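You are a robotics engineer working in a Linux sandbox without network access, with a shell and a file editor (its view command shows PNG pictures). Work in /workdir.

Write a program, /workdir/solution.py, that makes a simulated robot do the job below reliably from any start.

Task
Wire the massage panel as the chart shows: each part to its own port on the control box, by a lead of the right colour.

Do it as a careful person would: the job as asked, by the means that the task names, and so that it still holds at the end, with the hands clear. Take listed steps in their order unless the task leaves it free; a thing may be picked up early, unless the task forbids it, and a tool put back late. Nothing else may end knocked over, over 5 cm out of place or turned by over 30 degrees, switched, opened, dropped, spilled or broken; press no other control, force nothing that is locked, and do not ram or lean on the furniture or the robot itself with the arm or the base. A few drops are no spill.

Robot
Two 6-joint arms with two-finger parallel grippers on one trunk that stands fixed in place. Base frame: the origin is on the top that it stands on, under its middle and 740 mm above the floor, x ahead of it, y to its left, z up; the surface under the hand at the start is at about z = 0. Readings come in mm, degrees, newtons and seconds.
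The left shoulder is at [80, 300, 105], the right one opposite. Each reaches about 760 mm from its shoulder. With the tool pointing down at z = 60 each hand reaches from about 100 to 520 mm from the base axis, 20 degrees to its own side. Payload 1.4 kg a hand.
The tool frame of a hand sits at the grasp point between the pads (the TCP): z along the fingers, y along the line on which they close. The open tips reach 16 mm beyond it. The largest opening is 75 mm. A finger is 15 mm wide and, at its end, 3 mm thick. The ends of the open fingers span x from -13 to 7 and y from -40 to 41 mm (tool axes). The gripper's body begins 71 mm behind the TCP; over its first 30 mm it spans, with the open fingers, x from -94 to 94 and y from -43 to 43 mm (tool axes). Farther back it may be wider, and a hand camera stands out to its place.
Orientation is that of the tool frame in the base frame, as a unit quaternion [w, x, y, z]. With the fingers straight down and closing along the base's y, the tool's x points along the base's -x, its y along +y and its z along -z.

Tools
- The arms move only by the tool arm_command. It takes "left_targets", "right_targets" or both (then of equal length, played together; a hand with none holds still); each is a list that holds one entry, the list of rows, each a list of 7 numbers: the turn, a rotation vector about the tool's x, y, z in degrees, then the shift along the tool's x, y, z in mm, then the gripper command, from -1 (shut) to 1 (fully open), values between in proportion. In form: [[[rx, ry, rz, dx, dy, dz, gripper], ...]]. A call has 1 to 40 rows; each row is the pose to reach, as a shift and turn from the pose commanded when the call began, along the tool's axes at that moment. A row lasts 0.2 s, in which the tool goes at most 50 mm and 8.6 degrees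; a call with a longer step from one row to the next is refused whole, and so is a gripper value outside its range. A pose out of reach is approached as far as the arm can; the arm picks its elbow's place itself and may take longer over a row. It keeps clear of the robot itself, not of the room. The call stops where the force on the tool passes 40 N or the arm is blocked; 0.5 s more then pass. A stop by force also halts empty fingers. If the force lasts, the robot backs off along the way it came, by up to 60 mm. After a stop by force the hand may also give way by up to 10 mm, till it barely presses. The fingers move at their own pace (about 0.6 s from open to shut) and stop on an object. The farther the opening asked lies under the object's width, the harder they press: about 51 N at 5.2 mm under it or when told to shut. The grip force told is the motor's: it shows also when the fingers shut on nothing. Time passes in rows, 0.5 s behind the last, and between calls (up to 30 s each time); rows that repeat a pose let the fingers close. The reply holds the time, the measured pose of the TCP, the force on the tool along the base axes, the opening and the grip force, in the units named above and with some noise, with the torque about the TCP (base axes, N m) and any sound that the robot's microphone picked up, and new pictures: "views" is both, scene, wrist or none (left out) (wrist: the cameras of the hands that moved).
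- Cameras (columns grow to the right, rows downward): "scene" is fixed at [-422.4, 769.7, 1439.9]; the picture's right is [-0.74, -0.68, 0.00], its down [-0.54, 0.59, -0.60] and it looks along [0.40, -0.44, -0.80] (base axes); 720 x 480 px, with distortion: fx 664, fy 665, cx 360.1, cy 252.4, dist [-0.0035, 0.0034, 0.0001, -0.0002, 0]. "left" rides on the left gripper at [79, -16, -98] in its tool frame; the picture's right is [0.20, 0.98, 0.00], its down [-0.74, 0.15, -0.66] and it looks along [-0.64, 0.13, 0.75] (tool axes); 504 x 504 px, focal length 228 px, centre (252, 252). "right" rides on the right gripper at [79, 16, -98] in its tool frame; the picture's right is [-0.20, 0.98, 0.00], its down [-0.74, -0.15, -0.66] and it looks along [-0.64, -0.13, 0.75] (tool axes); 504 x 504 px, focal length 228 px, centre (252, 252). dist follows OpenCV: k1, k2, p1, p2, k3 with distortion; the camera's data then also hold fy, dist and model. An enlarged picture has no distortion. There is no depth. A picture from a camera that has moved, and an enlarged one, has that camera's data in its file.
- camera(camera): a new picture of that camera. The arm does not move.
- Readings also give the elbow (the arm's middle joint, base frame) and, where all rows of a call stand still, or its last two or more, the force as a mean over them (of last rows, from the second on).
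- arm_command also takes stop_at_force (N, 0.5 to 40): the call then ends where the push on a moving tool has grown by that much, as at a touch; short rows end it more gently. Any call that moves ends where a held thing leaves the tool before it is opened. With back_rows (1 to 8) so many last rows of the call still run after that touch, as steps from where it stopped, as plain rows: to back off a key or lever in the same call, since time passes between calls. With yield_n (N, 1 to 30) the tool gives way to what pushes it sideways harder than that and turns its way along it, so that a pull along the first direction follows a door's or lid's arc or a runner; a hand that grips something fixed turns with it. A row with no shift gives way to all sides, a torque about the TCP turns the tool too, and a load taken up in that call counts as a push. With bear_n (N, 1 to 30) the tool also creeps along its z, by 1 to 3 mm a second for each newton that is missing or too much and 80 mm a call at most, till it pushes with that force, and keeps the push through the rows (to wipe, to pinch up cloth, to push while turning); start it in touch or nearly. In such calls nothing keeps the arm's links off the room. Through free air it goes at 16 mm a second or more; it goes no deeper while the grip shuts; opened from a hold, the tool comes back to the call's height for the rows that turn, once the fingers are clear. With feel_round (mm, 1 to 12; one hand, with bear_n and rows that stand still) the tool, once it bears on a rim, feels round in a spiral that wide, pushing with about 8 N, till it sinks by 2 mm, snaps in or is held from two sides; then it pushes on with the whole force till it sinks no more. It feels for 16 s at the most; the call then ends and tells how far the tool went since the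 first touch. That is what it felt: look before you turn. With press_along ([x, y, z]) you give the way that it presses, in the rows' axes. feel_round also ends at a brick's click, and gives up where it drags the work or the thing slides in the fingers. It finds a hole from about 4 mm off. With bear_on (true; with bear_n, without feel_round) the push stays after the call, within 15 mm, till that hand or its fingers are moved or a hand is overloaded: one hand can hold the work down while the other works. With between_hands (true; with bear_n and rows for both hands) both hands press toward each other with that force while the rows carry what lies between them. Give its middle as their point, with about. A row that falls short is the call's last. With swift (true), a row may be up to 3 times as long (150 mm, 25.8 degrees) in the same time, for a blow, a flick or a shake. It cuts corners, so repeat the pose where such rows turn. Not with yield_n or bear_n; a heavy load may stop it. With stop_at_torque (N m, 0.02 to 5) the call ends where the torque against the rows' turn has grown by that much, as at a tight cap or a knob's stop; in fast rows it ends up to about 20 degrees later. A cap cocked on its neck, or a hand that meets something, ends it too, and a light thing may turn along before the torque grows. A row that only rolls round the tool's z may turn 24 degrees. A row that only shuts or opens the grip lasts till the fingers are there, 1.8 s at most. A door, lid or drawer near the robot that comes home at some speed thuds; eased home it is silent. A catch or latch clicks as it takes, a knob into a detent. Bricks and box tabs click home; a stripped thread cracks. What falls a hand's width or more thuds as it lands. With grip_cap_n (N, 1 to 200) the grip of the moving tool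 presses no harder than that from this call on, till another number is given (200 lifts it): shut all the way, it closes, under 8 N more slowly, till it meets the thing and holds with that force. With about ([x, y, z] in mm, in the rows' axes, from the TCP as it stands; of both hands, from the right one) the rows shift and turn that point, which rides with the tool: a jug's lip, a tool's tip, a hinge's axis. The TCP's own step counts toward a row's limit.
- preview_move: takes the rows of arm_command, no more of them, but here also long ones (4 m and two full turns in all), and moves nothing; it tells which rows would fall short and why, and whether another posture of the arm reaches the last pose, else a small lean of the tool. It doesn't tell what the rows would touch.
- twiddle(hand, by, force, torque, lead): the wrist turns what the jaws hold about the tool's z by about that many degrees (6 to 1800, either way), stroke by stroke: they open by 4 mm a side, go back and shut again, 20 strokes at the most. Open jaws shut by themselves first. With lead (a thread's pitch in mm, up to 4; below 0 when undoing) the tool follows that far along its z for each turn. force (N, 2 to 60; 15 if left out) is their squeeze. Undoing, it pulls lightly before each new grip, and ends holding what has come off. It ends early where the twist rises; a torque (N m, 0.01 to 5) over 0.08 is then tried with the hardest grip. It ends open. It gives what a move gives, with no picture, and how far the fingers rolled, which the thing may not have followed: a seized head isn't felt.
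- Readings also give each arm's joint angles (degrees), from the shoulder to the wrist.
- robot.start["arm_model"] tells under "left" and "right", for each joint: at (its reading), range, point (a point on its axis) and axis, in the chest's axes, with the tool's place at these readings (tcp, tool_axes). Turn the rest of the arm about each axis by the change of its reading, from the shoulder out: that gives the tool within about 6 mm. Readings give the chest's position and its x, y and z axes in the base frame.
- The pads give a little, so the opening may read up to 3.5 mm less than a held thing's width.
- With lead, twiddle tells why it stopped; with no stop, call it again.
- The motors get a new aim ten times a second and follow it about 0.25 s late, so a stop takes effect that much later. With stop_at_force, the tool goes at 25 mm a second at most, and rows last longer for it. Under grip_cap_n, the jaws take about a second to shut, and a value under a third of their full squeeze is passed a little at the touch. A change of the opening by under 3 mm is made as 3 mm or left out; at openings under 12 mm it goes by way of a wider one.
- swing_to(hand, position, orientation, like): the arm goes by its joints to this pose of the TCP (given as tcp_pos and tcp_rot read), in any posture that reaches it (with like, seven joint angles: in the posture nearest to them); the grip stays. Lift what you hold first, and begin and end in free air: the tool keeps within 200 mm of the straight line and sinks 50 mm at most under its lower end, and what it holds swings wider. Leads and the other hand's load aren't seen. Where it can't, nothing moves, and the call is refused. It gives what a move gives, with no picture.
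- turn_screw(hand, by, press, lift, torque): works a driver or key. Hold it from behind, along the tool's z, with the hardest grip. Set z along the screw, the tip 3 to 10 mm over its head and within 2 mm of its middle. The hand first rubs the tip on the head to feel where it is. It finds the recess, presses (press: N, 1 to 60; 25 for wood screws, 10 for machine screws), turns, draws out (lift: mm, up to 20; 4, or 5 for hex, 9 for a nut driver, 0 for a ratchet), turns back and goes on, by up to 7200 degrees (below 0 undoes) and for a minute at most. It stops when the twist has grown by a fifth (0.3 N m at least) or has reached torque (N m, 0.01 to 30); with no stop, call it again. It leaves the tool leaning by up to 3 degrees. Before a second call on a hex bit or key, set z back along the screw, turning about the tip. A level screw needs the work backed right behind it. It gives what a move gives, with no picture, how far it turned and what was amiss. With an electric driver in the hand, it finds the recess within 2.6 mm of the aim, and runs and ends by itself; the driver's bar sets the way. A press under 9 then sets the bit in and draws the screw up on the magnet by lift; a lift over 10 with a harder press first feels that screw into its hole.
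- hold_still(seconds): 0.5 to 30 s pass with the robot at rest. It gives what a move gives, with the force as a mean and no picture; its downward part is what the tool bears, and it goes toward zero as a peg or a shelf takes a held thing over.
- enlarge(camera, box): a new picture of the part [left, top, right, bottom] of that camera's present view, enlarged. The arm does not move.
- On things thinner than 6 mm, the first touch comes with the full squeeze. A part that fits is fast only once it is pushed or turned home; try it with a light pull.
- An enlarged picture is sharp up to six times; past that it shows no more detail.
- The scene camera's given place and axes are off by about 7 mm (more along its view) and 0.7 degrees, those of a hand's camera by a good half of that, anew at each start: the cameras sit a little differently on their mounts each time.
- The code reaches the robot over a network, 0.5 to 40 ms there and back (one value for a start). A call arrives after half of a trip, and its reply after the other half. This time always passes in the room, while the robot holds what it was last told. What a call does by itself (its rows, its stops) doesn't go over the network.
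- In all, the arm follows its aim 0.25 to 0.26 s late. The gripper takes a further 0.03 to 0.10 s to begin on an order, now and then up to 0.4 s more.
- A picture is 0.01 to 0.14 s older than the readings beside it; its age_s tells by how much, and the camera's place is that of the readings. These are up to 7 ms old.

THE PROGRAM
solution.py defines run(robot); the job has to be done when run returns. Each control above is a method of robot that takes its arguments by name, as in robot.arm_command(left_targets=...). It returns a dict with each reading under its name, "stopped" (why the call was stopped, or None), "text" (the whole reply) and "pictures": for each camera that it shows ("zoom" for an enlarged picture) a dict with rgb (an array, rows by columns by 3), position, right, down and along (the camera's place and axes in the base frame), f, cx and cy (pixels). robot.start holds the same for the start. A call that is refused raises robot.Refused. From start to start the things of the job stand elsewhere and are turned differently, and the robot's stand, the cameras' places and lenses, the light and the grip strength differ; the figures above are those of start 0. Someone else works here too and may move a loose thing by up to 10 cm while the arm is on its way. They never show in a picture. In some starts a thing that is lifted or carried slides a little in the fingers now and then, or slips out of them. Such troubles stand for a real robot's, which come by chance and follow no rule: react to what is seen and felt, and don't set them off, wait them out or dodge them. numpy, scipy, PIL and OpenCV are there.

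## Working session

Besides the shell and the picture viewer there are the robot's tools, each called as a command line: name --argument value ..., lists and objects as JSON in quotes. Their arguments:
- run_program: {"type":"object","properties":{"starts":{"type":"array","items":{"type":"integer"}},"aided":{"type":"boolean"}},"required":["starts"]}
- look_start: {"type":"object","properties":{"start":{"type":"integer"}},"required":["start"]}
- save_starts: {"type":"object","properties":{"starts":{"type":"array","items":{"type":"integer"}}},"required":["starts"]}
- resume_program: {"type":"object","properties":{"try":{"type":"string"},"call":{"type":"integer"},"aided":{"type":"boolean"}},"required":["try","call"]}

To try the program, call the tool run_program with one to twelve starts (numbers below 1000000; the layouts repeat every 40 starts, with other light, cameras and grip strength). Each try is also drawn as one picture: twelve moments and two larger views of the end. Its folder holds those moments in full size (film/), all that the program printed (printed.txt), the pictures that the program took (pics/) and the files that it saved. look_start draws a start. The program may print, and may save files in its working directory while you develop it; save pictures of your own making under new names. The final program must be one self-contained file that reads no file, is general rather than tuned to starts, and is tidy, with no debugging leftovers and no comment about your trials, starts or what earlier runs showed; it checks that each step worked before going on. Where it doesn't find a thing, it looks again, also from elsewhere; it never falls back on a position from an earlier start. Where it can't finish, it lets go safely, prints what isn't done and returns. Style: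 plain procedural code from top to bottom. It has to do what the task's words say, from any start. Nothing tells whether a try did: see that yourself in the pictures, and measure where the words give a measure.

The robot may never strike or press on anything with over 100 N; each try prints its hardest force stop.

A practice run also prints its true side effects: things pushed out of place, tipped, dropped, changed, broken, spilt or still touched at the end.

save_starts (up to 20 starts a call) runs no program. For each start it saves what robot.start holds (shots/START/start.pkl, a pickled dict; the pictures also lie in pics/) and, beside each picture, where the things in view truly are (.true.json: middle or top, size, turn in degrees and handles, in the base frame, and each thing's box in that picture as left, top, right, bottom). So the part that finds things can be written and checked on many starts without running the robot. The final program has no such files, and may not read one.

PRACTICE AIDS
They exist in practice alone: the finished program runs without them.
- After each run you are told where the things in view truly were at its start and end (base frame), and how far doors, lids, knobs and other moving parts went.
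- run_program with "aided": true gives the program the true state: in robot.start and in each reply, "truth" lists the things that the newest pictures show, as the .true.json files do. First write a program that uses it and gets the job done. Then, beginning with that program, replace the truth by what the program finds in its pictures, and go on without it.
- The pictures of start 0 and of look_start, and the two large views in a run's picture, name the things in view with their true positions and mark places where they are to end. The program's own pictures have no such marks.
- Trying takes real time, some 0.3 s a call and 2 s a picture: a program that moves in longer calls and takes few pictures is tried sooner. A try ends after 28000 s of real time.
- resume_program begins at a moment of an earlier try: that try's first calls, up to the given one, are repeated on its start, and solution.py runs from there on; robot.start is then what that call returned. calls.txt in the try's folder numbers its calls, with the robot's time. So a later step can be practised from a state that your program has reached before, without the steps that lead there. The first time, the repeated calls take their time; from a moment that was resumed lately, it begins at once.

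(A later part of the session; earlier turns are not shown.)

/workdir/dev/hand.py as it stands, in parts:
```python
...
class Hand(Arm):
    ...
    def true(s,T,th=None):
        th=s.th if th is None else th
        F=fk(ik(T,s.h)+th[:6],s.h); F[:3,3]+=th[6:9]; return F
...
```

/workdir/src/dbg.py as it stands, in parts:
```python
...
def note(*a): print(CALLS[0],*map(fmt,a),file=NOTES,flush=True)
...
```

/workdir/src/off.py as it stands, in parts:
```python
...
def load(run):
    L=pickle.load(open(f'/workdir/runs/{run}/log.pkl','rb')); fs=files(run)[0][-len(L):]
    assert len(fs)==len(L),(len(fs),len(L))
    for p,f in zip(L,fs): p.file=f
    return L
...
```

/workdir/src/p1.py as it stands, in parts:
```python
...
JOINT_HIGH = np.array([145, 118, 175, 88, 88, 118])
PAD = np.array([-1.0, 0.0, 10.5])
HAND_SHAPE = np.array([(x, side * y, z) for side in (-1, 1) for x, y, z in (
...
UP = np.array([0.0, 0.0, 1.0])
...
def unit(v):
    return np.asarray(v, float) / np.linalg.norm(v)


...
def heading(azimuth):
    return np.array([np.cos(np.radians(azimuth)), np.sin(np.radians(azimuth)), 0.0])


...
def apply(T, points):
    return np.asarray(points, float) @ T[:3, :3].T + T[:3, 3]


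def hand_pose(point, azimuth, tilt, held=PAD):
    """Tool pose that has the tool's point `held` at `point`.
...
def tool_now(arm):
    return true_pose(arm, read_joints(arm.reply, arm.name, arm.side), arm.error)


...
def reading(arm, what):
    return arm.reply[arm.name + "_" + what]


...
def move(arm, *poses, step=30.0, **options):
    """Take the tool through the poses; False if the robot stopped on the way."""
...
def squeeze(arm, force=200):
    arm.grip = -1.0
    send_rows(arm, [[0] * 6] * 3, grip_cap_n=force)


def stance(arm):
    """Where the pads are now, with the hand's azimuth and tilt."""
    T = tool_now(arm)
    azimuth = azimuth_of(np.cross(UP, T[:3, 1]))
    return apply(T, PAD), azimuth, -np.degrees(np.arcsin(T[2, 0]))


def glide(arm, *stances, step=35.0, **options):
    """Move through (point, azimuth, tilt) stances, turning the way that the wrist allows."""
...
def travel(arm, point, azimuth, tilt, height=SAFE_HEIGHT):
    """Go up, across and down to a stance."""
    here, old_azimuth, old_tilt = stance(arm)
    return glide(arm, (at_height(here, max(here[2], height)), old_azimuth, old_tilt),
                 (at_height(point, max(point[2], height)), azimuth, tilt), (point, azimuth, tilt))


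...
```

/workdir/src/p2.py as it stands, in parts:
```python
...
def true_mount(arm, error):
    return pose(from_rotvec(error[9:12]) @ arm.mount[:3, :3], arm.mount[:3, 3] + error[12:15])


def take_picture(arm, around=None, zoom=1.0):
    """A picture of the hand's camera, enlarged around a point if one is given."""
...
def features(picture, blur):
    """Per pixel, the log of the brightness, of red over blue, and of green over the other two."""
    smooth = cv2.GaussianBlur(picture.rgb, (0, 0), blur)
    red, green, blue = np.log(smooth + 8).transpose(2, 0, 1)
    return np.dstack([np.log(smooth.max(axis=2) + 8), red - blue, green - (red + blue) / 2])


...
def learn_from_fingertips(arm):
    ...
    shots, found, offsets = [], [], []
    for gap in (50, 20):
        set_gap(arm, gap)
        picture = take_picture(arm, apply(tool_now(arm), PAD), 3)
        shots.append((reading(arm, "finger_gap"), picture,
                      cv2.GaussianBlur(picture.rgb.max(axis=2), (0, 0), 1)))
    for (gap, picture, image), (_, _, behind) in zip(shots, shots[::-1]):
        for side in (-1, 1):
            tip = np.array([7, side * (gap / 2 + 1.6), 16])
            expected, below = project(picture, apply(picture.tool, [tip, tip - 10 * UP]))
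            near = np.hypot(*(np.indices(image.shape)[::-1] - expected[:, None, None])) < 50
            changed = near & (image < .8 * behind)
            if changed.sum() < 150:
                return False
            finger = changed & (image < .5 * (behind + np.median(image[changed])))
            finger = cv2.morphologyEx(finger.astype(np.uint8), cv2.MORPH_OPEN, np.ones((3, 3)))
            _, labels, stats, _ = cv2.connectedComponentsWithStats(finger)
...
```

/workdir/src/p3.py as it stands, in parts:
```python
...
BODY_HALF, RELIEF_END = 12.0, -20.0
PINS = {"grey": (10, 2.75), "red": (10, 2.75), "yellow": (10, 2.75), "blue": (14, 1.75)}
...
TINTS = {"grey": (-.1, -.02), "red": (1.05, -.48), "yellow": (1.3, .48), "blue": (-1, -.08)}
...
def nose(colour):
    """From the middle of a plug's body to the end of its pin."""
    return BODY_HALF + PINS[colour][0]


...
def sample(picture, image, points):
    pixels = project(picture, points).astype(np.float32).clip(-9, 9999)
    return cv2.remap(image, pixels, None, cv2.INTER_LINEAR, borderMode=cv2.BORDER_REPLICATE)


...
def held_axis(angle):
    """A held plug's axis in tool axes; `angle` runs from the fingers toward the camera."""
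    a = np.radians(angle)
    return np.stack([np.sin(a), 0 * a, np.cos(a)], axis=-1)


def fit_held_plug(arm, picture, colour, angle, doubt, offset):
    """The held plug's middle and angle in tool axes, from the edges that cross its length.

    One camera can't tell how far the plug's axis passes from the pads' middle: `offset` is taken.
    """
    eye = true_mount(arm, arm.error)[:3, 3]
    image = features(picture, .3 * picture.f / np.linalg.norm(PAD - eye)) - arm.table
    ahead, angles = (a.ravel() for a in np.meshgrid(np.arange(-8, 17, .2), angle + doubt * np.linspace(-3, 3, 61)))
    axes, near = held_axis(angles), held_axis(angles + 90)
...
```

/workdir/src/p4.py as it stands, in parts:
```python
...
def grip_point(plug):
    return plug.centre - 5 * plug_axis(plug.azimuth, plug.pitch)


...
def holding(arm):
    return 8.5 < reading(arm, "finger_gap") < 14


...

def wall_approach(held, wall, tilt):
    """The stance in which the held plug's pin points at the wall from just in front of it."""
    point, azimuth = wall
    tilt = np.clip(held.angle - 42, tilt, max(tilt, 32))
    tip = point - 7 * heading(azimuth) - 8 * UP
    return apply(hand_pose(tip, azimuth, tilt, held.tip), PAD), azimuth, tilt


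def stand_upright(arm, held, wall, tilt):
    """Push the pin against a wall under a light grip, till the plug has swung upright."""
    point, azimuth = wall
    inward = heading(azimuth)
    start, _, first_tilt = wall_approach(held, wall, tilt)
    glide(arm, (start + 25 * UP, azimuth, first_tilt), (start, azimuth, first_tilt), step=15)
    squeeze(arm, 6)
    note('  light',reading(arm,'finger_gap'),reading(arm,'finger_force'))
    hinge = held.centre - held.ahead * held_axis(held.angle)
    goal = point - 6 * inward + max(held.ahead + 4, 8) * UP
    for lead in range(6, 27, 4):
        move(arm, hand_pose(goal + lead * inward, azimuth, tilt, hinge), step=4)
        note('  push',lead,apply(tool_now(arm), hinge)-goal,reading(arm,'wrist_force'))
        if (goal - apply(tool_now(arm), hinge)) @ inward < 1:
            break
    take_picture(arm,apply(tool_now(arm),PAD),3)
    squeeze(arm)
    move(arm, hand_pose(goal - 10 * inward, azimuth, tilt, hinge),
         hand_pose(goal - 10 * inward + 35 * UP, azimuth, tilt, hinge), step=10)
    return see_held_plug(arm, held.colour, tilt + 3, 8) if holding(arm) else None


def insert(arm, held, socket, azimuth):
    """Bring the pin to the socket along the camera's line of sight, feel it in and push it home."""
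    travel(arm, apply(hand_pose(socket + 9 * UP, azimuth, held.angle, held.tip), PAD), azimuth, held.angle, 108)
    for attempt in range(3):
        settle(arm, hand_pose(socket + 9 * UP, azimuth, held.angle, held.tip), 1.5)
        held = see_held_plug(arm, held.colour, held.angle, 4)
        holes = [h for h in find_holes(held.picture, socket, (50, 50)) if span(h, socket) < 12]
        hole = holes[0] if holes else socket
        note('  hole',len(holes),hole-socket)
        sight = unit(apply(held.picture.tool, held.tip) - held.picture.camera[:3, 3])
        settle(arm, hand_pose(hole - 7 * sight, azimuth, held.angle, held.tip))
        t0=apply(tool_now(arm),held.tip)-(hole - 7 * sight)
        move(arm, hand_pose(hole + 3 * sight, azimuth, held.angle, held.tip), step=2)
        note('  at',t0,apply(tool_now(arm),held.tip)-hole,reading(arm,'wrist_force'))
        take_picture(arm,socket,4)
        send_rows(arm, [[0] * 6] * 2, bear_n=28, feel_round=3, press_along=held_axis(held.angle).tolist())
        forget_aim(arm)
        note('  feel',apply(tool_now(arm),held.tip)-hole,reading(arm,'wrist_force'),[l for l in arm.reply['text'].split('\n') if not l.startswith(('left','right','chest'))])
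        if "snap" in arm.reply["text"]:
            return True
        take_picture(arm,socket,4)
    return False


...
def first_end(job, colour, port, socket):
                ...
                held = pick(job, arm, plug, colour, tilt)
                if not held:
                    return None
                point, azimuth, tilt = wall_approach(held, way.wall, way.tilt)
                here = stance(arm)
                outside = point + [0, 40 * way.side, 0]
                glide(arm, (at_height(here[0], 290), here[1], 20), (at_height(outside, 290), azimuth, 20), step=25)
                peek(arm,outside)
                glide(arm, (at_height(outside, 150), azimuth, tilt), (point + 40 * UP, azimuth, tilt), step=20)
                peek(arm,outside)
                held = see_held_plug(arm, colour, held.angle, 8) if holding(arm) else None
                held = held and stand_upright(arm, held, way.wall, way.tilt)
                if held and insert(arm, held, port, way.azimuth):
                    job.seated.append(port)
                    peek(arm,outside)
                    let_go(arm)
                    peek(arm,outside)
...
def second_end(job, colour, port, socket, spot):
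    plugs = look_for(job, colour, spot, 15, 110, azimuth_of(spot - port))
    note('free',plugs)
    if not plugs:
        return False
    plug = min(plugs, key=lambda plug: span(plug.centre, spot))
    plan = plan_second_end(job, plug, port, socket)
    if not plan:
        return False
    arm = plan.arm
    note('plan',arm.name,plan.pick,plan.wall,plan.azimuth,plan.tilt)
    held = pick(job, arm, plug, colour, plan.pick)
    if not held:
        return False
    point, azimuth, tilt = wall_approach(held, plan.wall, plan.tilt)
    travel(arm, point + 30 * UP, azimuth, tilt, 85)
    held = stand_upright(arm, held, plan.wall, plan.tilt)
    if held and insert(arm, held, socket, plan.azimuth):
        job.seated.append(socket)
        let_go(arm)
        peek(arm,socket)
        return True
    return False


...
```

View /workdir/pics/m.png

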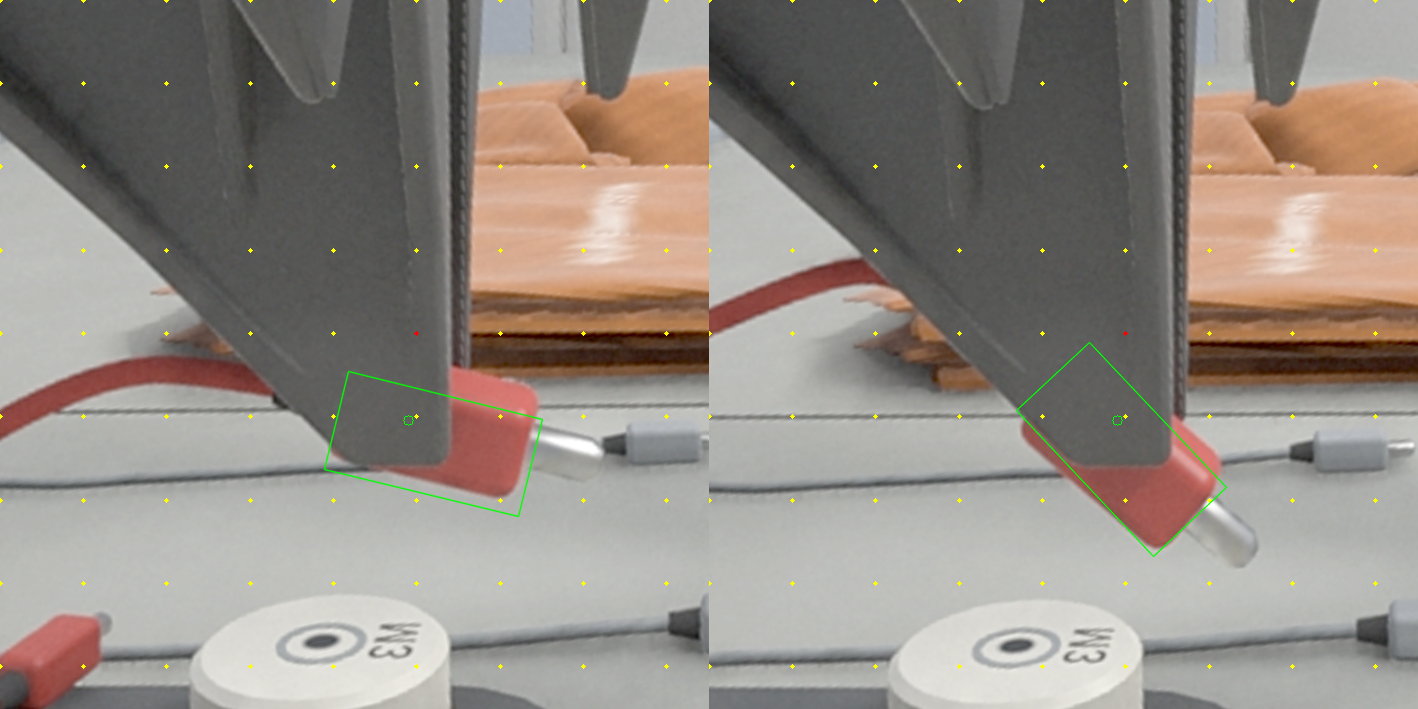

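```bash
cd /workdir/src; python3 - <<'E'
s=open('p1.py').read()
s=s.replace("PAD = np.array([-1.0, 0.0, 10.5])","PAD = np.array([-2.5, 0.0, 10.5])"); open('p1.py','w').write(s)
s=open('p2.py').read()
s=s.replace("tip = np.array([7, side * (gap / 2 + 1.6), 16])","tip = np.array([4.3, side * (gap / 2 + 1.6), 16])"); open('p2.py','w').write(s)
s=open('p3.py').read()
a=s.index("def fit_held_plug")
s=s[:a]+'''def fit_held_plug(arm, picture, colour, angle, doubt, tip_in_view=True):
    """How far the held plug's middle is ahead of the pads', and its angle, from its cross edges."""
    eye = true_mount(arm, arm.error)[:3, 3]
    image = features(picture, .3 * picture.f / np.linalg.norm(PAD - eye)) - arm.table
    angles = angle + doubt * np.linspace(-3, 3, 61)
    ahead, angles = (a.ravel() for a in np.meshgrid(np.arange(-8, 18, .2), angles))
    axes, near = held_axis(angles), held_axis(angles + 90)
    centres = PAD + ahead[:, None] * axes - .5 * near
    away = (((centres - eye) * axes).sum(axis=1) > 0)[:, None]
    onward = np.cross([0, 1, 0], unit(PAD - eye))

    def look(along, toward_eye, across, shift=0.0):
        points = centres + along * axes + toward_eye * near + shift * onward
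        return sample(picture, image, apply(picture.tool, points[:, None] + np.outer(across, [0, 1, 0])))

    def step(along, toward_eye, across, shift=0.0):
        return look(along, toward_eye, across, shift + .5) - look(along, toward_eye, across, shift - .5)

    def edge(change):
        size = np.linalg.norm(change * [1, 2.5, 2.5], axis=-1)
        return (size / (size + .25)).mean(axis=1)

    def rise(change):
        return (change[..., 0] / (abs(change[..., 0]) + .25)).mean(axis=1)

    radius, facing = PINS[colour][1], np.where(away, 1, -1)
    body = np.concatenate([look(s, 6, [-2, 2]) for s in (-9, -5, 0, 5, 9)], axis=1)
    relief = np.concatenate([look(s, 3, [0]) for s in (-15.5, -17, -18.5)], axis=1)
    tint = np.array(TINTS[colour])
    off_colour = np.linalg.norm(body[..., 1:] - tint, axis=-1) / (.12 + .6 * np.linalg.norm(tint))
    tip = step(nose(colour) - .3, .5 * radius * facing, np.array([-.35, 0, .35]) * radius)
    fit = (.7 * edge(tip) * tip_in_view
           + .5 * edge(step(10, 4 * facing, [-3.7, 3.7], 2))
           + .5 * edge(np.where(away[..., None], step(10, 4, [-2, 0, 2], 2), step(12, radius, [-1, 0, 1])))
           - .5 * edge(look(10, 4, [-2, 0, 2], 1) - look(7, 4, [-2, 0, 2], 1))
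           + rise(np.where(away[..., None], step(-12, 3.6, [-1, 0, 1]), step(-10, 4, [-1, 0, 1], -2)))
           - .6 * rise(step(RELIEF_END + .3, np.where(away, 1.75, 2.5), [-.6, 0, .6]))
           + .5 * np.clip(np.median(body[..., 0], axis=1) - relief[..., 0].max(axis=1), -1, .7)
           - .5 * np.minimum(off_colour ** 2, 2).mean(axis=1))
    best = np.argmax(fit - .04 * ((angles - angle) / doubt) ** 2)
    return SimpleNamespace(colour=colour, centre=centres[best], angle=angles[best], ahead=ahead[best],
                           tip=centres[best] + nose(colour) * axes[best], fit=fit[best], picture=picture)


def see_held_plug(arm, colour, angle, doubt, tip_in_view=True):
    """Measure how the plug sits in the fingers, given a likely angle and the doubt about it."""
    picture = take_picture(arm, apply(tool_now(arm), PAD + 5 * held_axis(angle)), 3.6)
    return fit_held_plug(arm, picture, colour, angle, doubt, tip_in_view)
'''
open('p3.py','w').write(s)
s=open('p4.py').read()
s=s.replace("plug.centre - 5 * plug_axis","plug.centre - 7 * plug_axis")
a=s.index("def wall_approach"); b=s.index("def insert")
s=s[:a]+'''def wall_approach(held, wall, tilt):
    """The stance in which the held plug's pin points at the wall from just in front of it."""
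    point, azimuth = wall
    tip = point - 7 * heading(azimuth) - 15 * UP
    return apply(hand_pose(tip, azimuth, tilt, held.tip), PAD), azimuth, tilt


def stand_upright(arm, held, wall, tilt):
    """Draw the pin up a wall under a light grip, pushing on till the plug has swung upright."""
    point, azimuth = wall
    inward = heading(azimuth)
    start = wall_approach(held, wall, tilt)[0]
    glide(arm, (start + 35 * UP, azimuth, tilt), (start, azimuth, tilt), step=15)
    squeeze(arm, 3)
    note('  light',reading(arm,'finger_gap'),reading(arm,'finger_force'))
    move(arm, hand_pose(start + 13 * inward, azimuth, tilt), step=5)
    push, lean = 2.0, 20.0
    for _ in range(7):
        height = (held.ahead + nose(held.colour)) * np.cos(np.radians(lean / 2)) - 9
        move(arm, hand_pose(point + push * inward + height * UP, azimuth, tilt), step=3)
        note('  push',push,stance(arm)[0]-point,reading(arm,'wrist_force'),reading(arm,'finger_force'))
        held = see_held_plug(arm, held.colour, tilt + lean / 2, 10, False)
        lean = held.angle - tilt
        if lean < 4:
            break
        push += min(.3 * lean + .5, 7)
    squeeze(arm)
    away = point - 16 * inward + height * UP
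    move(arm, hand_pose(away, azimuth, tilt), hand_pose(away + 35 * UP, azimuth, tilt), step=10)
    return see_held_plug(arm, held.colour, held.angle, 5) if holding(arm) else None


'''+s[b:]
s=s.replace("(point + 40 * UP, azimuth, tilt), step=20)","(point + 50 * UP, azimuth, tilt), step=20)").replace("travel(arm, point + 30 * UP, azimuth, tilt, 85)","travel(arm, point + 45 * UP, azimuth, tilt, 85)")
open('p4.py','w').write(s)
E
./mk 1
```

```text
(no output)
```

run_program --starts '[14]' --aided true

```text
start 14: the program ran to its end; ended at 299 s after 200 calls; force stops 0; side effects: lead handset a is still touched; lead handset is still touched; picture: runs/022_start14/film.png
truly, at the start (base frame, mm): grey lead middle [356.0, 253.0, 3.0]; grey plug middle [212.0, 253.0, 6.0], turned -90.0 degrees; grey plug middle [500.0, 253.0, 6.0], turned -90.0 degrees; grey lead middle [356.0, -187.0, 3.0]; grey plug middle [212.0, -187.0, 6.0], turned -90.0 degrees; grey plug middle [500.0, -187.0, 6.0], turned -90.0 degrees; grey lead middle [378.0, 373.0, 3.0]; grey plug middle [235.0, 387.0, 6.0], turned -95.0 degrees; grey plug middle [521.0, 359.0, 6.0], turned -95.0 degrees; grey lead middle [322.0, -277.0, 3.0]; grey plug middle [180.0, -254.0, 6.0], turned -99.0 degrees; grey plug middle [464.0, -301.0, 6.0], turned -99.0 degrees; red lead middle [356.0, 291.0, 3.0]; red plug middle [212.0, 291.0, 6.0], turned -90.0 degrees; red plug middle [500.0, 291.0, 6.0], turned -90.0 degrees; blue lead middle [356.0, -225.0, 3.0]
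truly, at the end (base frame, mm): grey lead middle [356.0, 253.0, 3.0]; grey plug middle [212.0, 253.0, 6.0], turned -90.0 degrees; grey plug middle [500.0, 253.0, 6.0], turned -90.0 degrees; grey lead middle [356.0, -187.0, 3.0]; grey plug middle [500.0, -187.0, 6.0], turned -90.0 degrees; grey lead middle [378.0, 373.0, 3.0]; grey plug middle [235.0, 387.0, 6.0], turned -95.0 degrees; grey plug middle [521.0, 359.0, 6.0], turned -95.0 degrees; grey lead middle [322.0, -277.0, 3.0]; grey plug middle [464.0, -301.0, 6.0], turned -99.0 degrees; red lead middle [434.0, 4.0, 111.0]; red plug middle [356.0, -3.0, 48.0], turned -41.0 degrees; red plug middle [476.0, 33.0, 48.0], turned 7.0 degrees; blue lead middle [395.0, 125.0, 73.0]; blue plug middle [358.0, 31.0, 59.0], turned -2.0 degrees; blue plug middle [386.0, 229.0, 11.0], turned -65.0 degrees
```

```bash
cd /workdir; cat runs/022_start14/notes.txt
```

```text
43 ===== HEAT
43 ways [[right 1 -90 17 141] [left 1 -130 17 181] [left -1 90 17 204] [right -1 120 17 234]]
50 pick {centre=(-172.1 258.9 7.0) azimuth=177.8 pitch=-7.2 fit=0.93} -15
53   probe (-0.3 0.3 -1.1) [-0.50 -0.10 3.8]
55   gap 11.1 52.8
57   held {centre=(3.8 0.0 12.6) angle=76.2 ahead=6.6 fit=2.7} tilt 91.2 [90]
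64   held {centre=(3.6 0.0 12.3) angle=77.8 ahead=6.4 fit=2.6} tilt 60.6 [59]
66   light 11.8 6.4
68   push 2.0 (-1.4 7.3 18.5) [0.00 3.4 0.30] 5.3
69   held {centre=(-0.5 0.0 14.9) angle=31.0 ahead=4.8 fit=2.2} tilt 12.3 [17]
70   push 6.7 (-3.5 2.3 17.9) [-0.80 3.3 -0.90] 5.5
71   held {centre=(-1.5 0.0 14.4) angle=21.0 ahead=4.0 fit=2.3} tilt 2.6 [7]
72   push 8.4 (-4.2 0.9 17.2) [-0.60 3.0 1.40] 5.9
73   held {centre=(-1.7 0.0 14.3) angle=19.0 ahead=3.8 fit=2.2} tilt 1.3 [4]
76   held {centre=(-1.8 0.0 14.3) angle=18.5 ahead=3.8 fit=2.7} tilt 1.6 [5]
79   held {centre=(-1.9 0.0 14.1) angle=18.1 ahead=3.6 fit=2.7} tilt 0.5 [4]
79   hole 1 (1.1 1.3 0.0)
83   at (0.2 -0.1 -0.5) (0.4 -1.1 0.9) [-1.30 -2.1 6.4]
85 STOP stopped in row 2 (left hand): it sank and bears again, or is held from two sides; the commanded pose is now the measured one
85   feel (-2.1 -1.7 -7.3) [-0.80 -0.10 2.9] [t: 114.7 the left tool went since the first touch: [-1.9, 0.6, -7.4] heard: snap stopped in row 2 (left hand): it sank and bears again, or is held from two sides; the commanded pose is now the measured one]
90 ===== HEAT second
94 free [{centre=(17.9 181.0 18.1) azimuth=105.4 pitch=11.7 fit=0.78}]
94 plan left -5 [(80.0 122.0 36.0) 90] 96.7 17
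103 pick {centre=(21.8 187.3 17.8) azimuth=97.5 pitch=50.8 fit=0.77} -5
108   probe (-0.1 0.1 -0.4) [-0.90 0.30 0.40]
110   gap 11.1 53.0
112   held {centre=(1.7 0.0 17.6) angle=34.2 ahead=8.2 fit=2.9} tilt 39.2 [41]
115   light 11.5 5.7
117   push 2.0 (1.0 -6.9 19.0) [-1.7 -2.0 -1.30] 5.8
118   held {centre=(1.2 0.0 17.9) angle=30.0 ahead=8.2 fit=2.4} tilt 10.9 [14]
119   push 6.4 (1.7 -4.7 20.3) [0.40 -2.8 1.20] 6.3
120   held {centre=(0.9 0.0 18.2) angle=27.5 ahead=8.4 fit=2.4} tilt 7.8 [10]
121   push 10.1 (1.5 1.0 21.0) [-0.70 -1.20 -0.80] 4.6
122   held {centre=(-0.5 0.0 18.7) angle=17.2 ahead=8.4 fit=2.4} tilt 2.1 [1]
125   held {centre=(-0.6 0.0 18.7) angle=16.2 ahead=8.4 fit=2.9} tilt 1.2 [1]
129   held {centre=(-0.6 0.0 18.7) angle=16.2 ahead=8.4 fit=2.7} tilt 0.3 [3]
129   hole 1 (0.3 0.3 0.0)
133   at (0.0 0.4 1.1) (0.5 -2.0 -0.1) [-1.30 1.00 0.20]
135 STOP stopped in row 2 (left hand): it sank and bears again, or is held from two sides; the commanded pose is now the measured one
135   feel (-1.0 -0.6 -8.5) [-2.7 1.7 0.40] [t: 184.4 the left tool went since the first touch: [-1.1, 0.2, -8.1] heard: snap stopped in row 2 (left hand): it sank and bears again, or is held from two sides; the commanded pose is now the measured one]
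139 ===== HAND
139 ways [[right 1 -90 17 88] [left 1 -110 17 108] [left -1 90 17 125] [right -1 170 17 205]]
147 pick {centre=(-171.0 -258.6 6.7) azimuth=180.7 pitch=-5.5 fit=0.91} -15
150   probe (0.4 -0.6 -1.9) [2.1 0.10 6.5]
152   gap 11.1 52.6
154   held {centre=(3.9 0.0 12.9) angle=73.5 ahead=6.8 fit=2.5} tilt 88.2 []
160   held {centre=(4.0 0.0 12.5) angle=76.7 ahead=6.8 fit=2.7} tilt 52.6 []
162   light 11.8 6.9
164   push 2.0 (-0.0 5.0 23.4) [-1.9 -1.40 0.30] 5.2
165   held {centre=(-0.9 0.0 15.9) angle=22.0 ahead=5.6 fit=2.2} tilt 3.3 []
166   push 4.0 (0.8 3.5 23.9) [1.20 2.9 1.20] 4.5
167   held {centre=(-1.1 0.0 15.7) angle=20.5 ahead=5.4 fit=2.2} tilt 1.7 []
170   held {centre=(-1.1 0.0 15.7) angle=20.0 ahead=5.4 fit=2.6} tilt 3.0 []
173   held {centre=(-1.2 0.0 15.8) angle=19.6 ahead=5.4 fit=2.8} tilt 0.7 []
173   hole 0 (0.0 0.0 0.0)
176   at (-0.3 -0.5 -0.3) (-0.0 -0.2 0.4) [-1.5 -2.3 2.9]
178   feel (2.0 -1.3 -0.2) [-3.6 -2.5 6.5] [t: 253.8 the right tool went since the first touch: [0.7, 0.5, 0.0]]
183   held {centre=(-1.1 0.0 15.7) angle=20.0 ahead=5.4 fit=2.8} tilt 0.3 []
183   hole 0 (0.0 0.0 0.0)
187   at (-0.1 0.4 -0.3) (-0.0 -0.3 1.0) [1.00 -0.70 6.4]
189   feel (1.8 -1.2 0.1) [-3.0 -3.7 6.8] [t: 276.5 the right tool went since the first touch: [0.5, 0.4, 0.0]]
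193   held {centre=(-1.1 0.0 15.7) angle=20.0 ahead=5.4 fit=2.2} tilt 0.6 []
193   hole 0 (0.0 0.0 0.0)
197   at (-0.1 0.1 0.3) (0.2 -0.2 1.1) [-0.80 -1.40 1.5]
199   feel (1.4 -1.2 -0.6) [-2.3 -2.7 6.8] [t: 298.9 the right tool went since the first touch: [0.4, 0.2, 0.0]]
```

```bash
cd /workdir; python3 src/v.py 022_start14 92 200 6 270; cp pics/m.png pics/m1.png; python3 src/v.py 022_start14 scene 80 200 3 520
```

```text
(no output)
```

View /workdir/pics/m1.png

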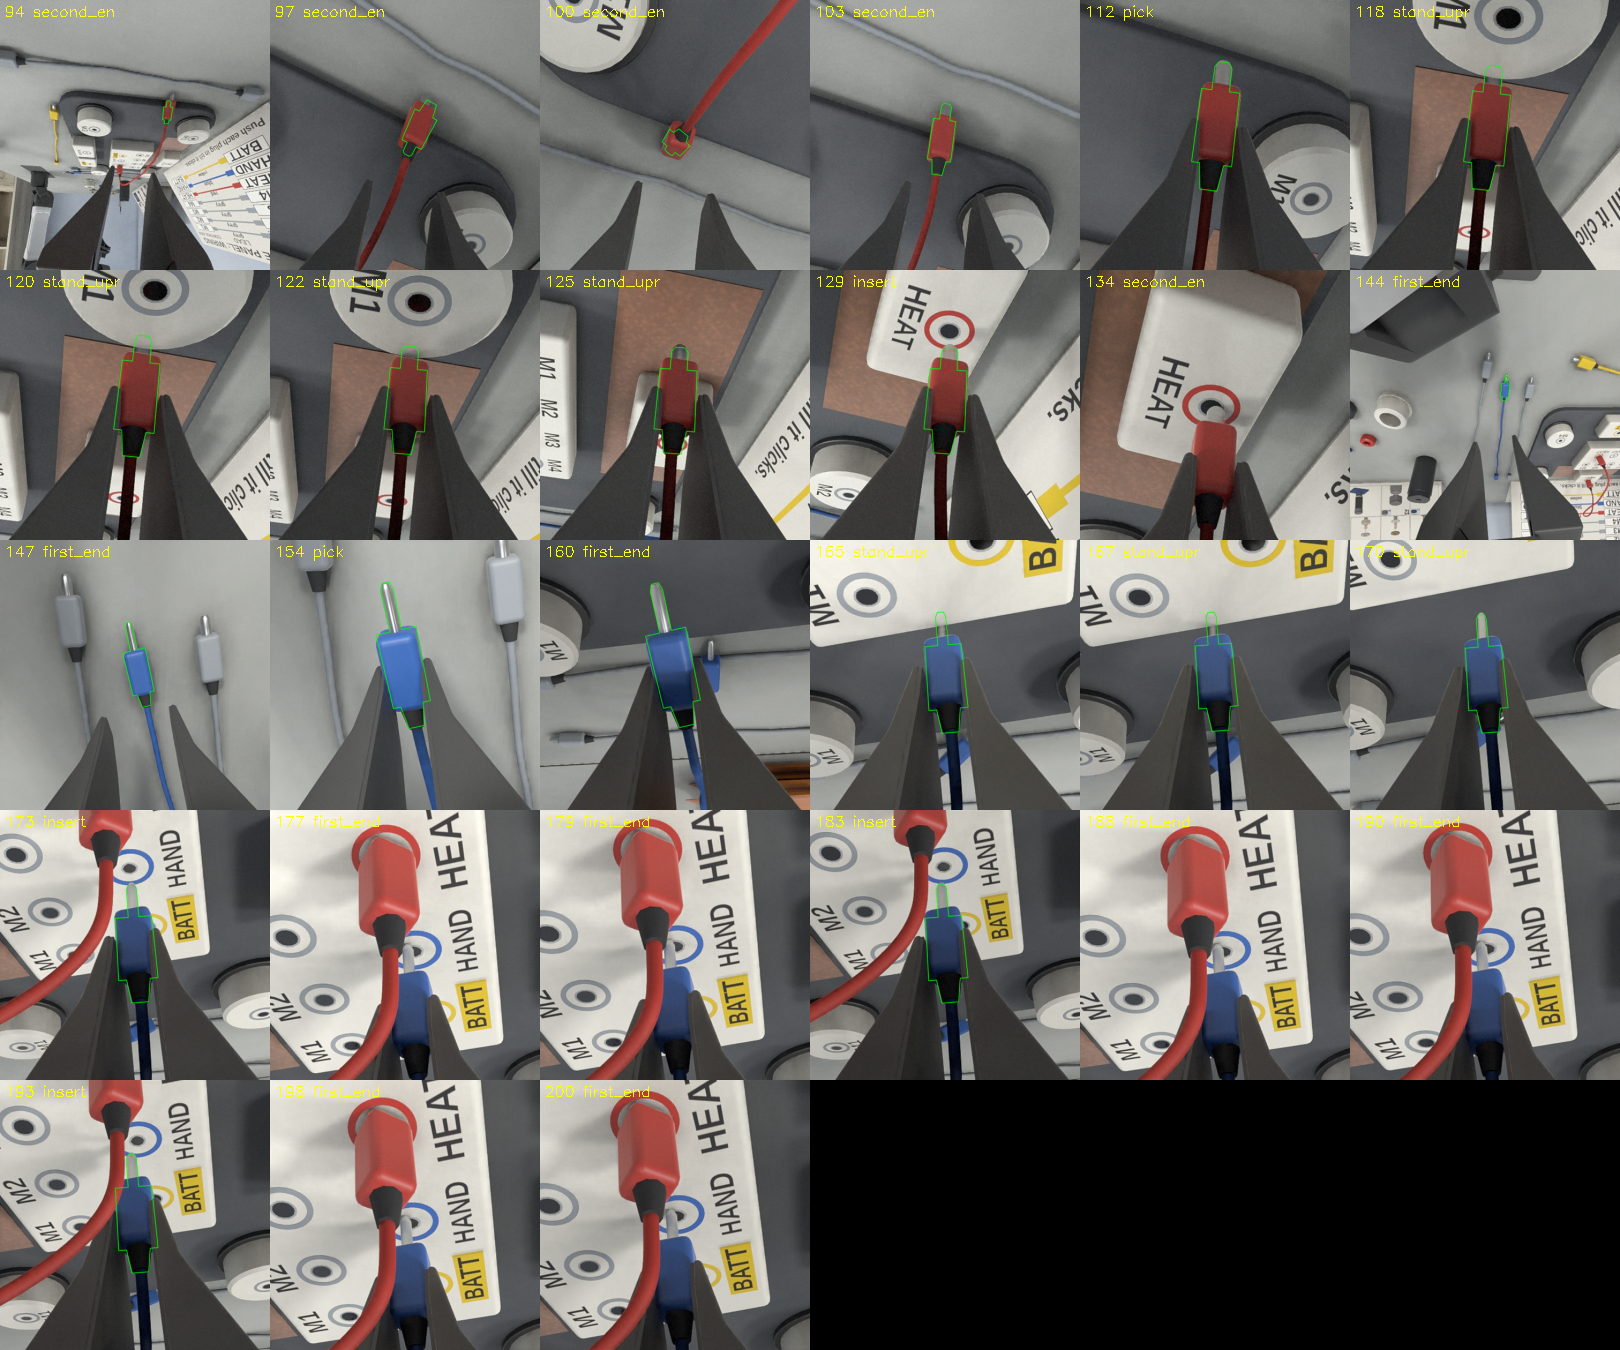

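View /workdir/pics/m.png

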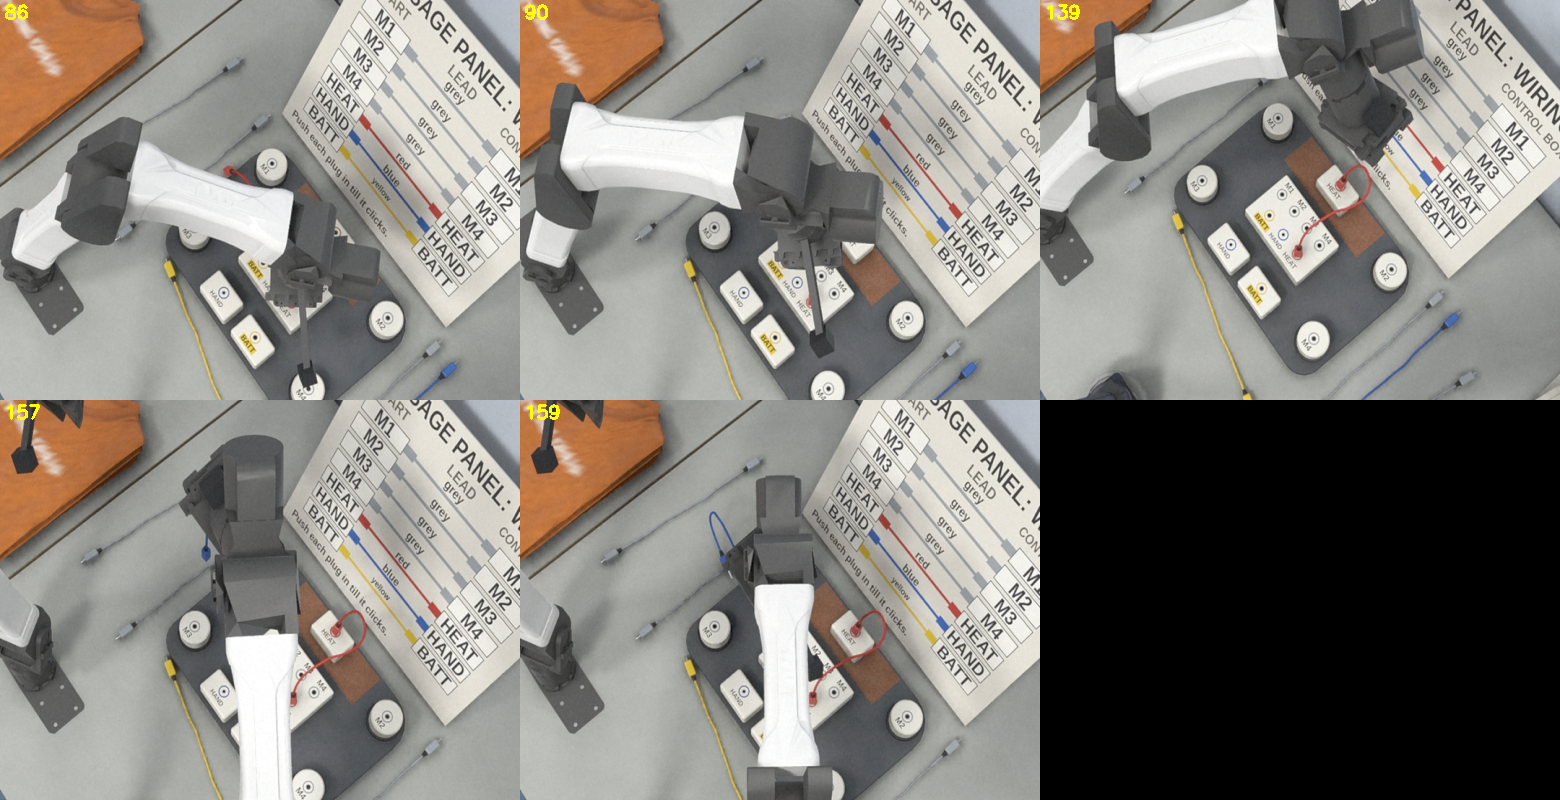

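```bash
cd /workdir/runs; for d in 007_start0 007_start1 007_start4 007_start8 018_start2 018_start19; do echo $d $(stat -c '%y' $d/solution.py $d/calls.txt $d/film.png | cut -c12-19) $(ls -tr --time-style=+%T -l $d/pics | awk 'NR==2{a=$6} END{print a,$6,NR}'); done; ls -l --time-style=+%T 022_start14 | cut -c25-; ls -tr -l --time-style=+%T 022_start14/pics | awk '{print $6,$7}' | grep png | head -100 | tr '\n' ' '; sed -n '44,140p' 022_start14/calls.txt | cut -c1-70 | head -60
```

```text
007_start0 11:51:17 00:00:00 00:00:00 00:00:00 00:00:00 129
007_start1 11:51:15 00:00:00 00:00:00 00:00:00 00:00:00 129
007_start4 11:51:16 00:00:00 00:00:00 00:00:00 00:00:00 129
007_start8 11:51:17 00:00:00 00:00:00 00:00:00 00:00:00 129
018_start2 13:12:17 00:00:00 00:00:00 00:00:00 00:00:00 81
018_start19 13:12:17 00:00:00 00:00:00 00:00:00 00:00:00 55

    4346 00:00:00 calls.txt
    4096 13:57:30 film
 1604068 00:00:00 film.png
 1534870 13:52:01 job139.pkl
 1534879 13:48:02 job43.pkl
 1534813 13:49:48 job90.pkl
  121745 13:56:36 log.pkl
    4408 13:56:35 notes.txt
    4096 13:56:36 pics
       0 13:46:52 printed.txt
      30 13:52:52 scenes.pkl
   50951 13:46:52 solution.py
00:00:00 233_zoom.png 00:00:00 230_zoom.png 00:00:00 225_zoom.png 00:00:00 222_zoom.png 00:00:00 219_zoom.png 00:00:00 214_zoom.png 00:00:00 210_zoom.png 00:00:00 207_zoom.png 00:00:00 203_zoom.png 00:00:00 200_zoom.png 00:00:00 196_zoom.png 00:00:00 194_zoom.png 00:00:00 189_zoom.png 00:00:00 188_zoom.png 00:00:00 186_zoom.png 00:00:00 182_zoom.png 00:00:00 174_zoom.png 00:00:00 171_zoom.png 00:00:00 165_zoom.png 00:00:00 159_zoom.png 00:00:00 153_zoom.png 00:00:00 149_zoom.png 00:00:00 146_zoom.png 00:00:00 143_zoom.png 00:00:00 141_zoom.png 00:00:00 135_zoom.png 00:00:00 125_zoom.png 00:00:00 121_zoom.png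 00:00:00 117_zoom.png 00:00:00 113_zoom.png 00:00:00 108_zoom.png 00:00:00 104_zoom.png 00:00:00 101_zoom.png 00:00:00 096_zoom.png 00:00:00 092_zoom.png 00:00:00 089_zoom.png 00:00:00 086_zoom.png 00:00:00 084_zoom.png 00:00:00 078_zoom.png 00:00:00 077_zoom.png 00:00:00 075_zoom.png 00:00:00 074_scene.png 00:00:00 070_zoom.png 00:00:00 062_zoom.png 00:00:00 058_zoom.png 00:00:00 053_zoom.png 00:00:00 051_zoom.png 00:00:00 046_right.png 00:00:00 043_right.png 00:00:00 041_right.png 00:00:00 038_right.png 00:00:00 036_right.png 00:00:00 033_right.png 00:00:00 031_right.png 00:00:00 027_zoom.png 00:00:00 025_zoom.png 00:00:00 021_left.png 00:00:00 018_left.png 00:00:00 016_left.png 00:00:00 013_left.png 00:00:00 011_left.png 00:00:00 008_left.png 00:00:00 006_left.png 00:00:00 004_left.png 00:00:00 000_scene.png 00:00:00 000_right.png 00:00:00 000_left.png 44 68.5 s arm_command
45 69.4 s arm_command
46 71.9 s arm_command
47 71.9 s enlarge
48 73.4 s arm_command
49 77.1 s arm_command
50 77.1 s enlarge
51 78.2 s arm_command
52 79.0 s arm_command
53 79.9 s arm_command
54 80.6 s arm_command
55 81.9 s arm_command
56 83.2 s arm_command
57 83.3 s enlarge
58 87.9 s arm_command
59 89.8 s arm_command
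60 89.8 s camera
61 89.8 s enlarge
62 93.0 s arm_command
63 93.0 s enlarge
64 93.0 s enlarge
65 94.6 s arm_command
66 95.7 s arm_command
67 96.8 s arm_command
68 99.4 s arm_command
69 99.4 s enlarge
70 100.4 s arm_command
71 100.4 s enlarge
72 101.2 s arm_command
73 101.2 s enlarge
74 102.4 s arm_command
75 104.3 s arm_command
76 104.3 s enlarge
77 106.3 s arm_command
78 107.0 s arm_command
79 107.0 s enlarge
80 107.8 s arm_command
81 108.6 s arm_command
82 109.3 s arm_command
83 110.8 s arm_command
84 110.8 s enlarge
85 114.7 s arm_command
86 114.7 s enlarge
87 115.8 s arm_command
88 117.1 s arm_command
89 119.0 s arm_command
90 119.0 s enlarge
91 120.0 s arm_command
92 124.5 s arm_command
93 128.0 s arm_command
94 128.1 s enlarge
95 129.5 s arm_command
96 133.4 s arm_command
97 133.5 s enlarge
98 138.4 s arm_command
99 140.7 s arm_command
100 140.7 s enlarge
101 145.7 s arm_command
102 148.2 s arm_command
103 148.2 s enlarge
```

```bash
cd /workdir; ls shots | tr '\n' ' '; ls dev | tr '\n' ' '; python3 - <<'E'
import json,glob
for s in range(30):
    T={}
    for f in glob.glob(f'shots/{s}/pics/*.true.json'):
        d=json.load(open(f)); d=d if isinstance(d,list) else d.get('things',d)
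        for t in d:
            c=t.get('centre') or t.get('middle')
            if 'plug' in t['name'] or 'lead' in t['name']: T[(t['name'],)+tuple(int(v) for v in c[:2])]=1
    print(s,' '.join(f"{k[0][0]}{k[0].split()[1][0]}({k[1]},{k[2]})" for k in T if 'lead' in k[0]))
E
```

```text
0 1 10 11 12 13 14 15 16 17 18 19 2 20 21 22 23 24 25 26 27 28 29 3 4 5 6 7 8 9 ba.py base.py cal1.pkl cal1.py cal2.py e1.py e2.py e3.py e4.py e5.py e6.py e7.py e8.py hand.py kin.py mont.py ps8.pkl show.py sil.py st14.pkl t1.py t2.py t3.py t4.py t5.py 0 gl(356,253) gl(356,-187) gl(319,356) gl(302,-302) rl(356,291) bl(382,-230)
1 gl(356,253) gl(356,-187) gl(439,346) gl(358,-305) rl(338,290) bl(356,-225) yl(193,-17)
2 gl(391,288) gl(391,-152) gl(349,375) gl(349,-256) rl(391,326) bl(394,-196)
3 gl(391,218) gl(391,-222) gl(440,324) gl(373,-307) rl(391,256) bl(391,-260)
4 gl(356,253) gl(356,-187) gl(436,352) gl(337,-269) rl(323,325) bl(367,-228)
5 gl(356,253) gl(356,-187) gl(356,336) gl(310,-285) rl(323,323) bl(406,-254)
6 gl(391,288) gl(391,-152) gl(341,365) gl(382,-259) rl(391,326) bl(391,-190)
7 gl(391,288) gl(391,-152) gl(321,401) gl(417,-242) rl(391,326) bl(391,-190)
8 gl(356,253) gl(356,-187) gl(449,364) gl(316,-296) rl(333,329) bl(356,-225)
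9 gl(391,288) gl(391,-152) gl(388,384) gl(341,-247) rl(391,326) bl(406,-205)
10 gl(356,253) gl(356,-187) gl(313,372) gl(299,-296) rl(345,290) bl(343,-224)
11 gl(356,253) gl(356,-187) gl(386,364) gl(341,-308) rl(356,291) bl(342,-221)
12 gl(356,253) gl(356,-187) gl(392,362) gl(365,-285) rl(287,329) bl(289,-249)
13 gl(356,253) gl(356,-187) gl(295,361) gl(398,-249) rl(356,291) bl(319,-238)
14 gl(356,253) gl(356,-187) gl(378,373) gl(322,-277) rl(356,291) bl(356,-225)
15 gl(391,288) gl(391,-152) gl(317,373) gl(360,-271) rl(391,326) bl(384,-188)
16 gl(356,253) gl(356,-187) gl(317,336) gl(352,-297) rl(356,291) bl(322,-273)
17 gl(356,253) gl(356,-187) gl(397,362) gl(401,-297) rl(356,291) bl(355,-236)
18 gl(356,253) gl(356,-187) gl(398,367) gl(337,-284) rl(356,291) bl(356,-225)
19 gl(356,606) gl(364,164) gl(379,676) gl(434,70) rl(356,645) bl(343,97)
20 gl(356,253) gl(356,-187) gl(384,338) gl(311,-290) rl(356,291) bl(377,-221)
21 gl(356,253) gl(356,-187) gl(291,361) gl(339,-311) rl(340,284) bl(372,-234)
22 gl(356,253) gl(356,-187) gl(397,326) gl(290,-289) rl(356,291) bl(369,-270)
23 gl(356,606) gl(356,166) gl(297,705) gl(266,58) rl(344,652) bl(347,111)
24 gl(391,288) gl(391,-152) gl(392,377) gl(431,-217) rl(391,326) bl(391,-190)
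25 gl(391,288) gl(391,-152) gl(321,374) gl(419,-254) rl(380,325) bl(373,-194)
26 gl(356,253) gl(356,-187) gl(386,367) gl(340,-283) rl(342,294) bl(356,-225)
27 gl(356,253) gl(356,-187) gl(353,358) gl(404,-279) rl(335,297) bl(344,-222)
28 gl(356,253) gl(356,-187) gl(390,359) gl(308,-289) rl(356,291) bl(361,-227)
29 gl(356,253) gl(356,-187) gl(287,357) gl(308,-269) rl(342,291) bl(366,-224)
```

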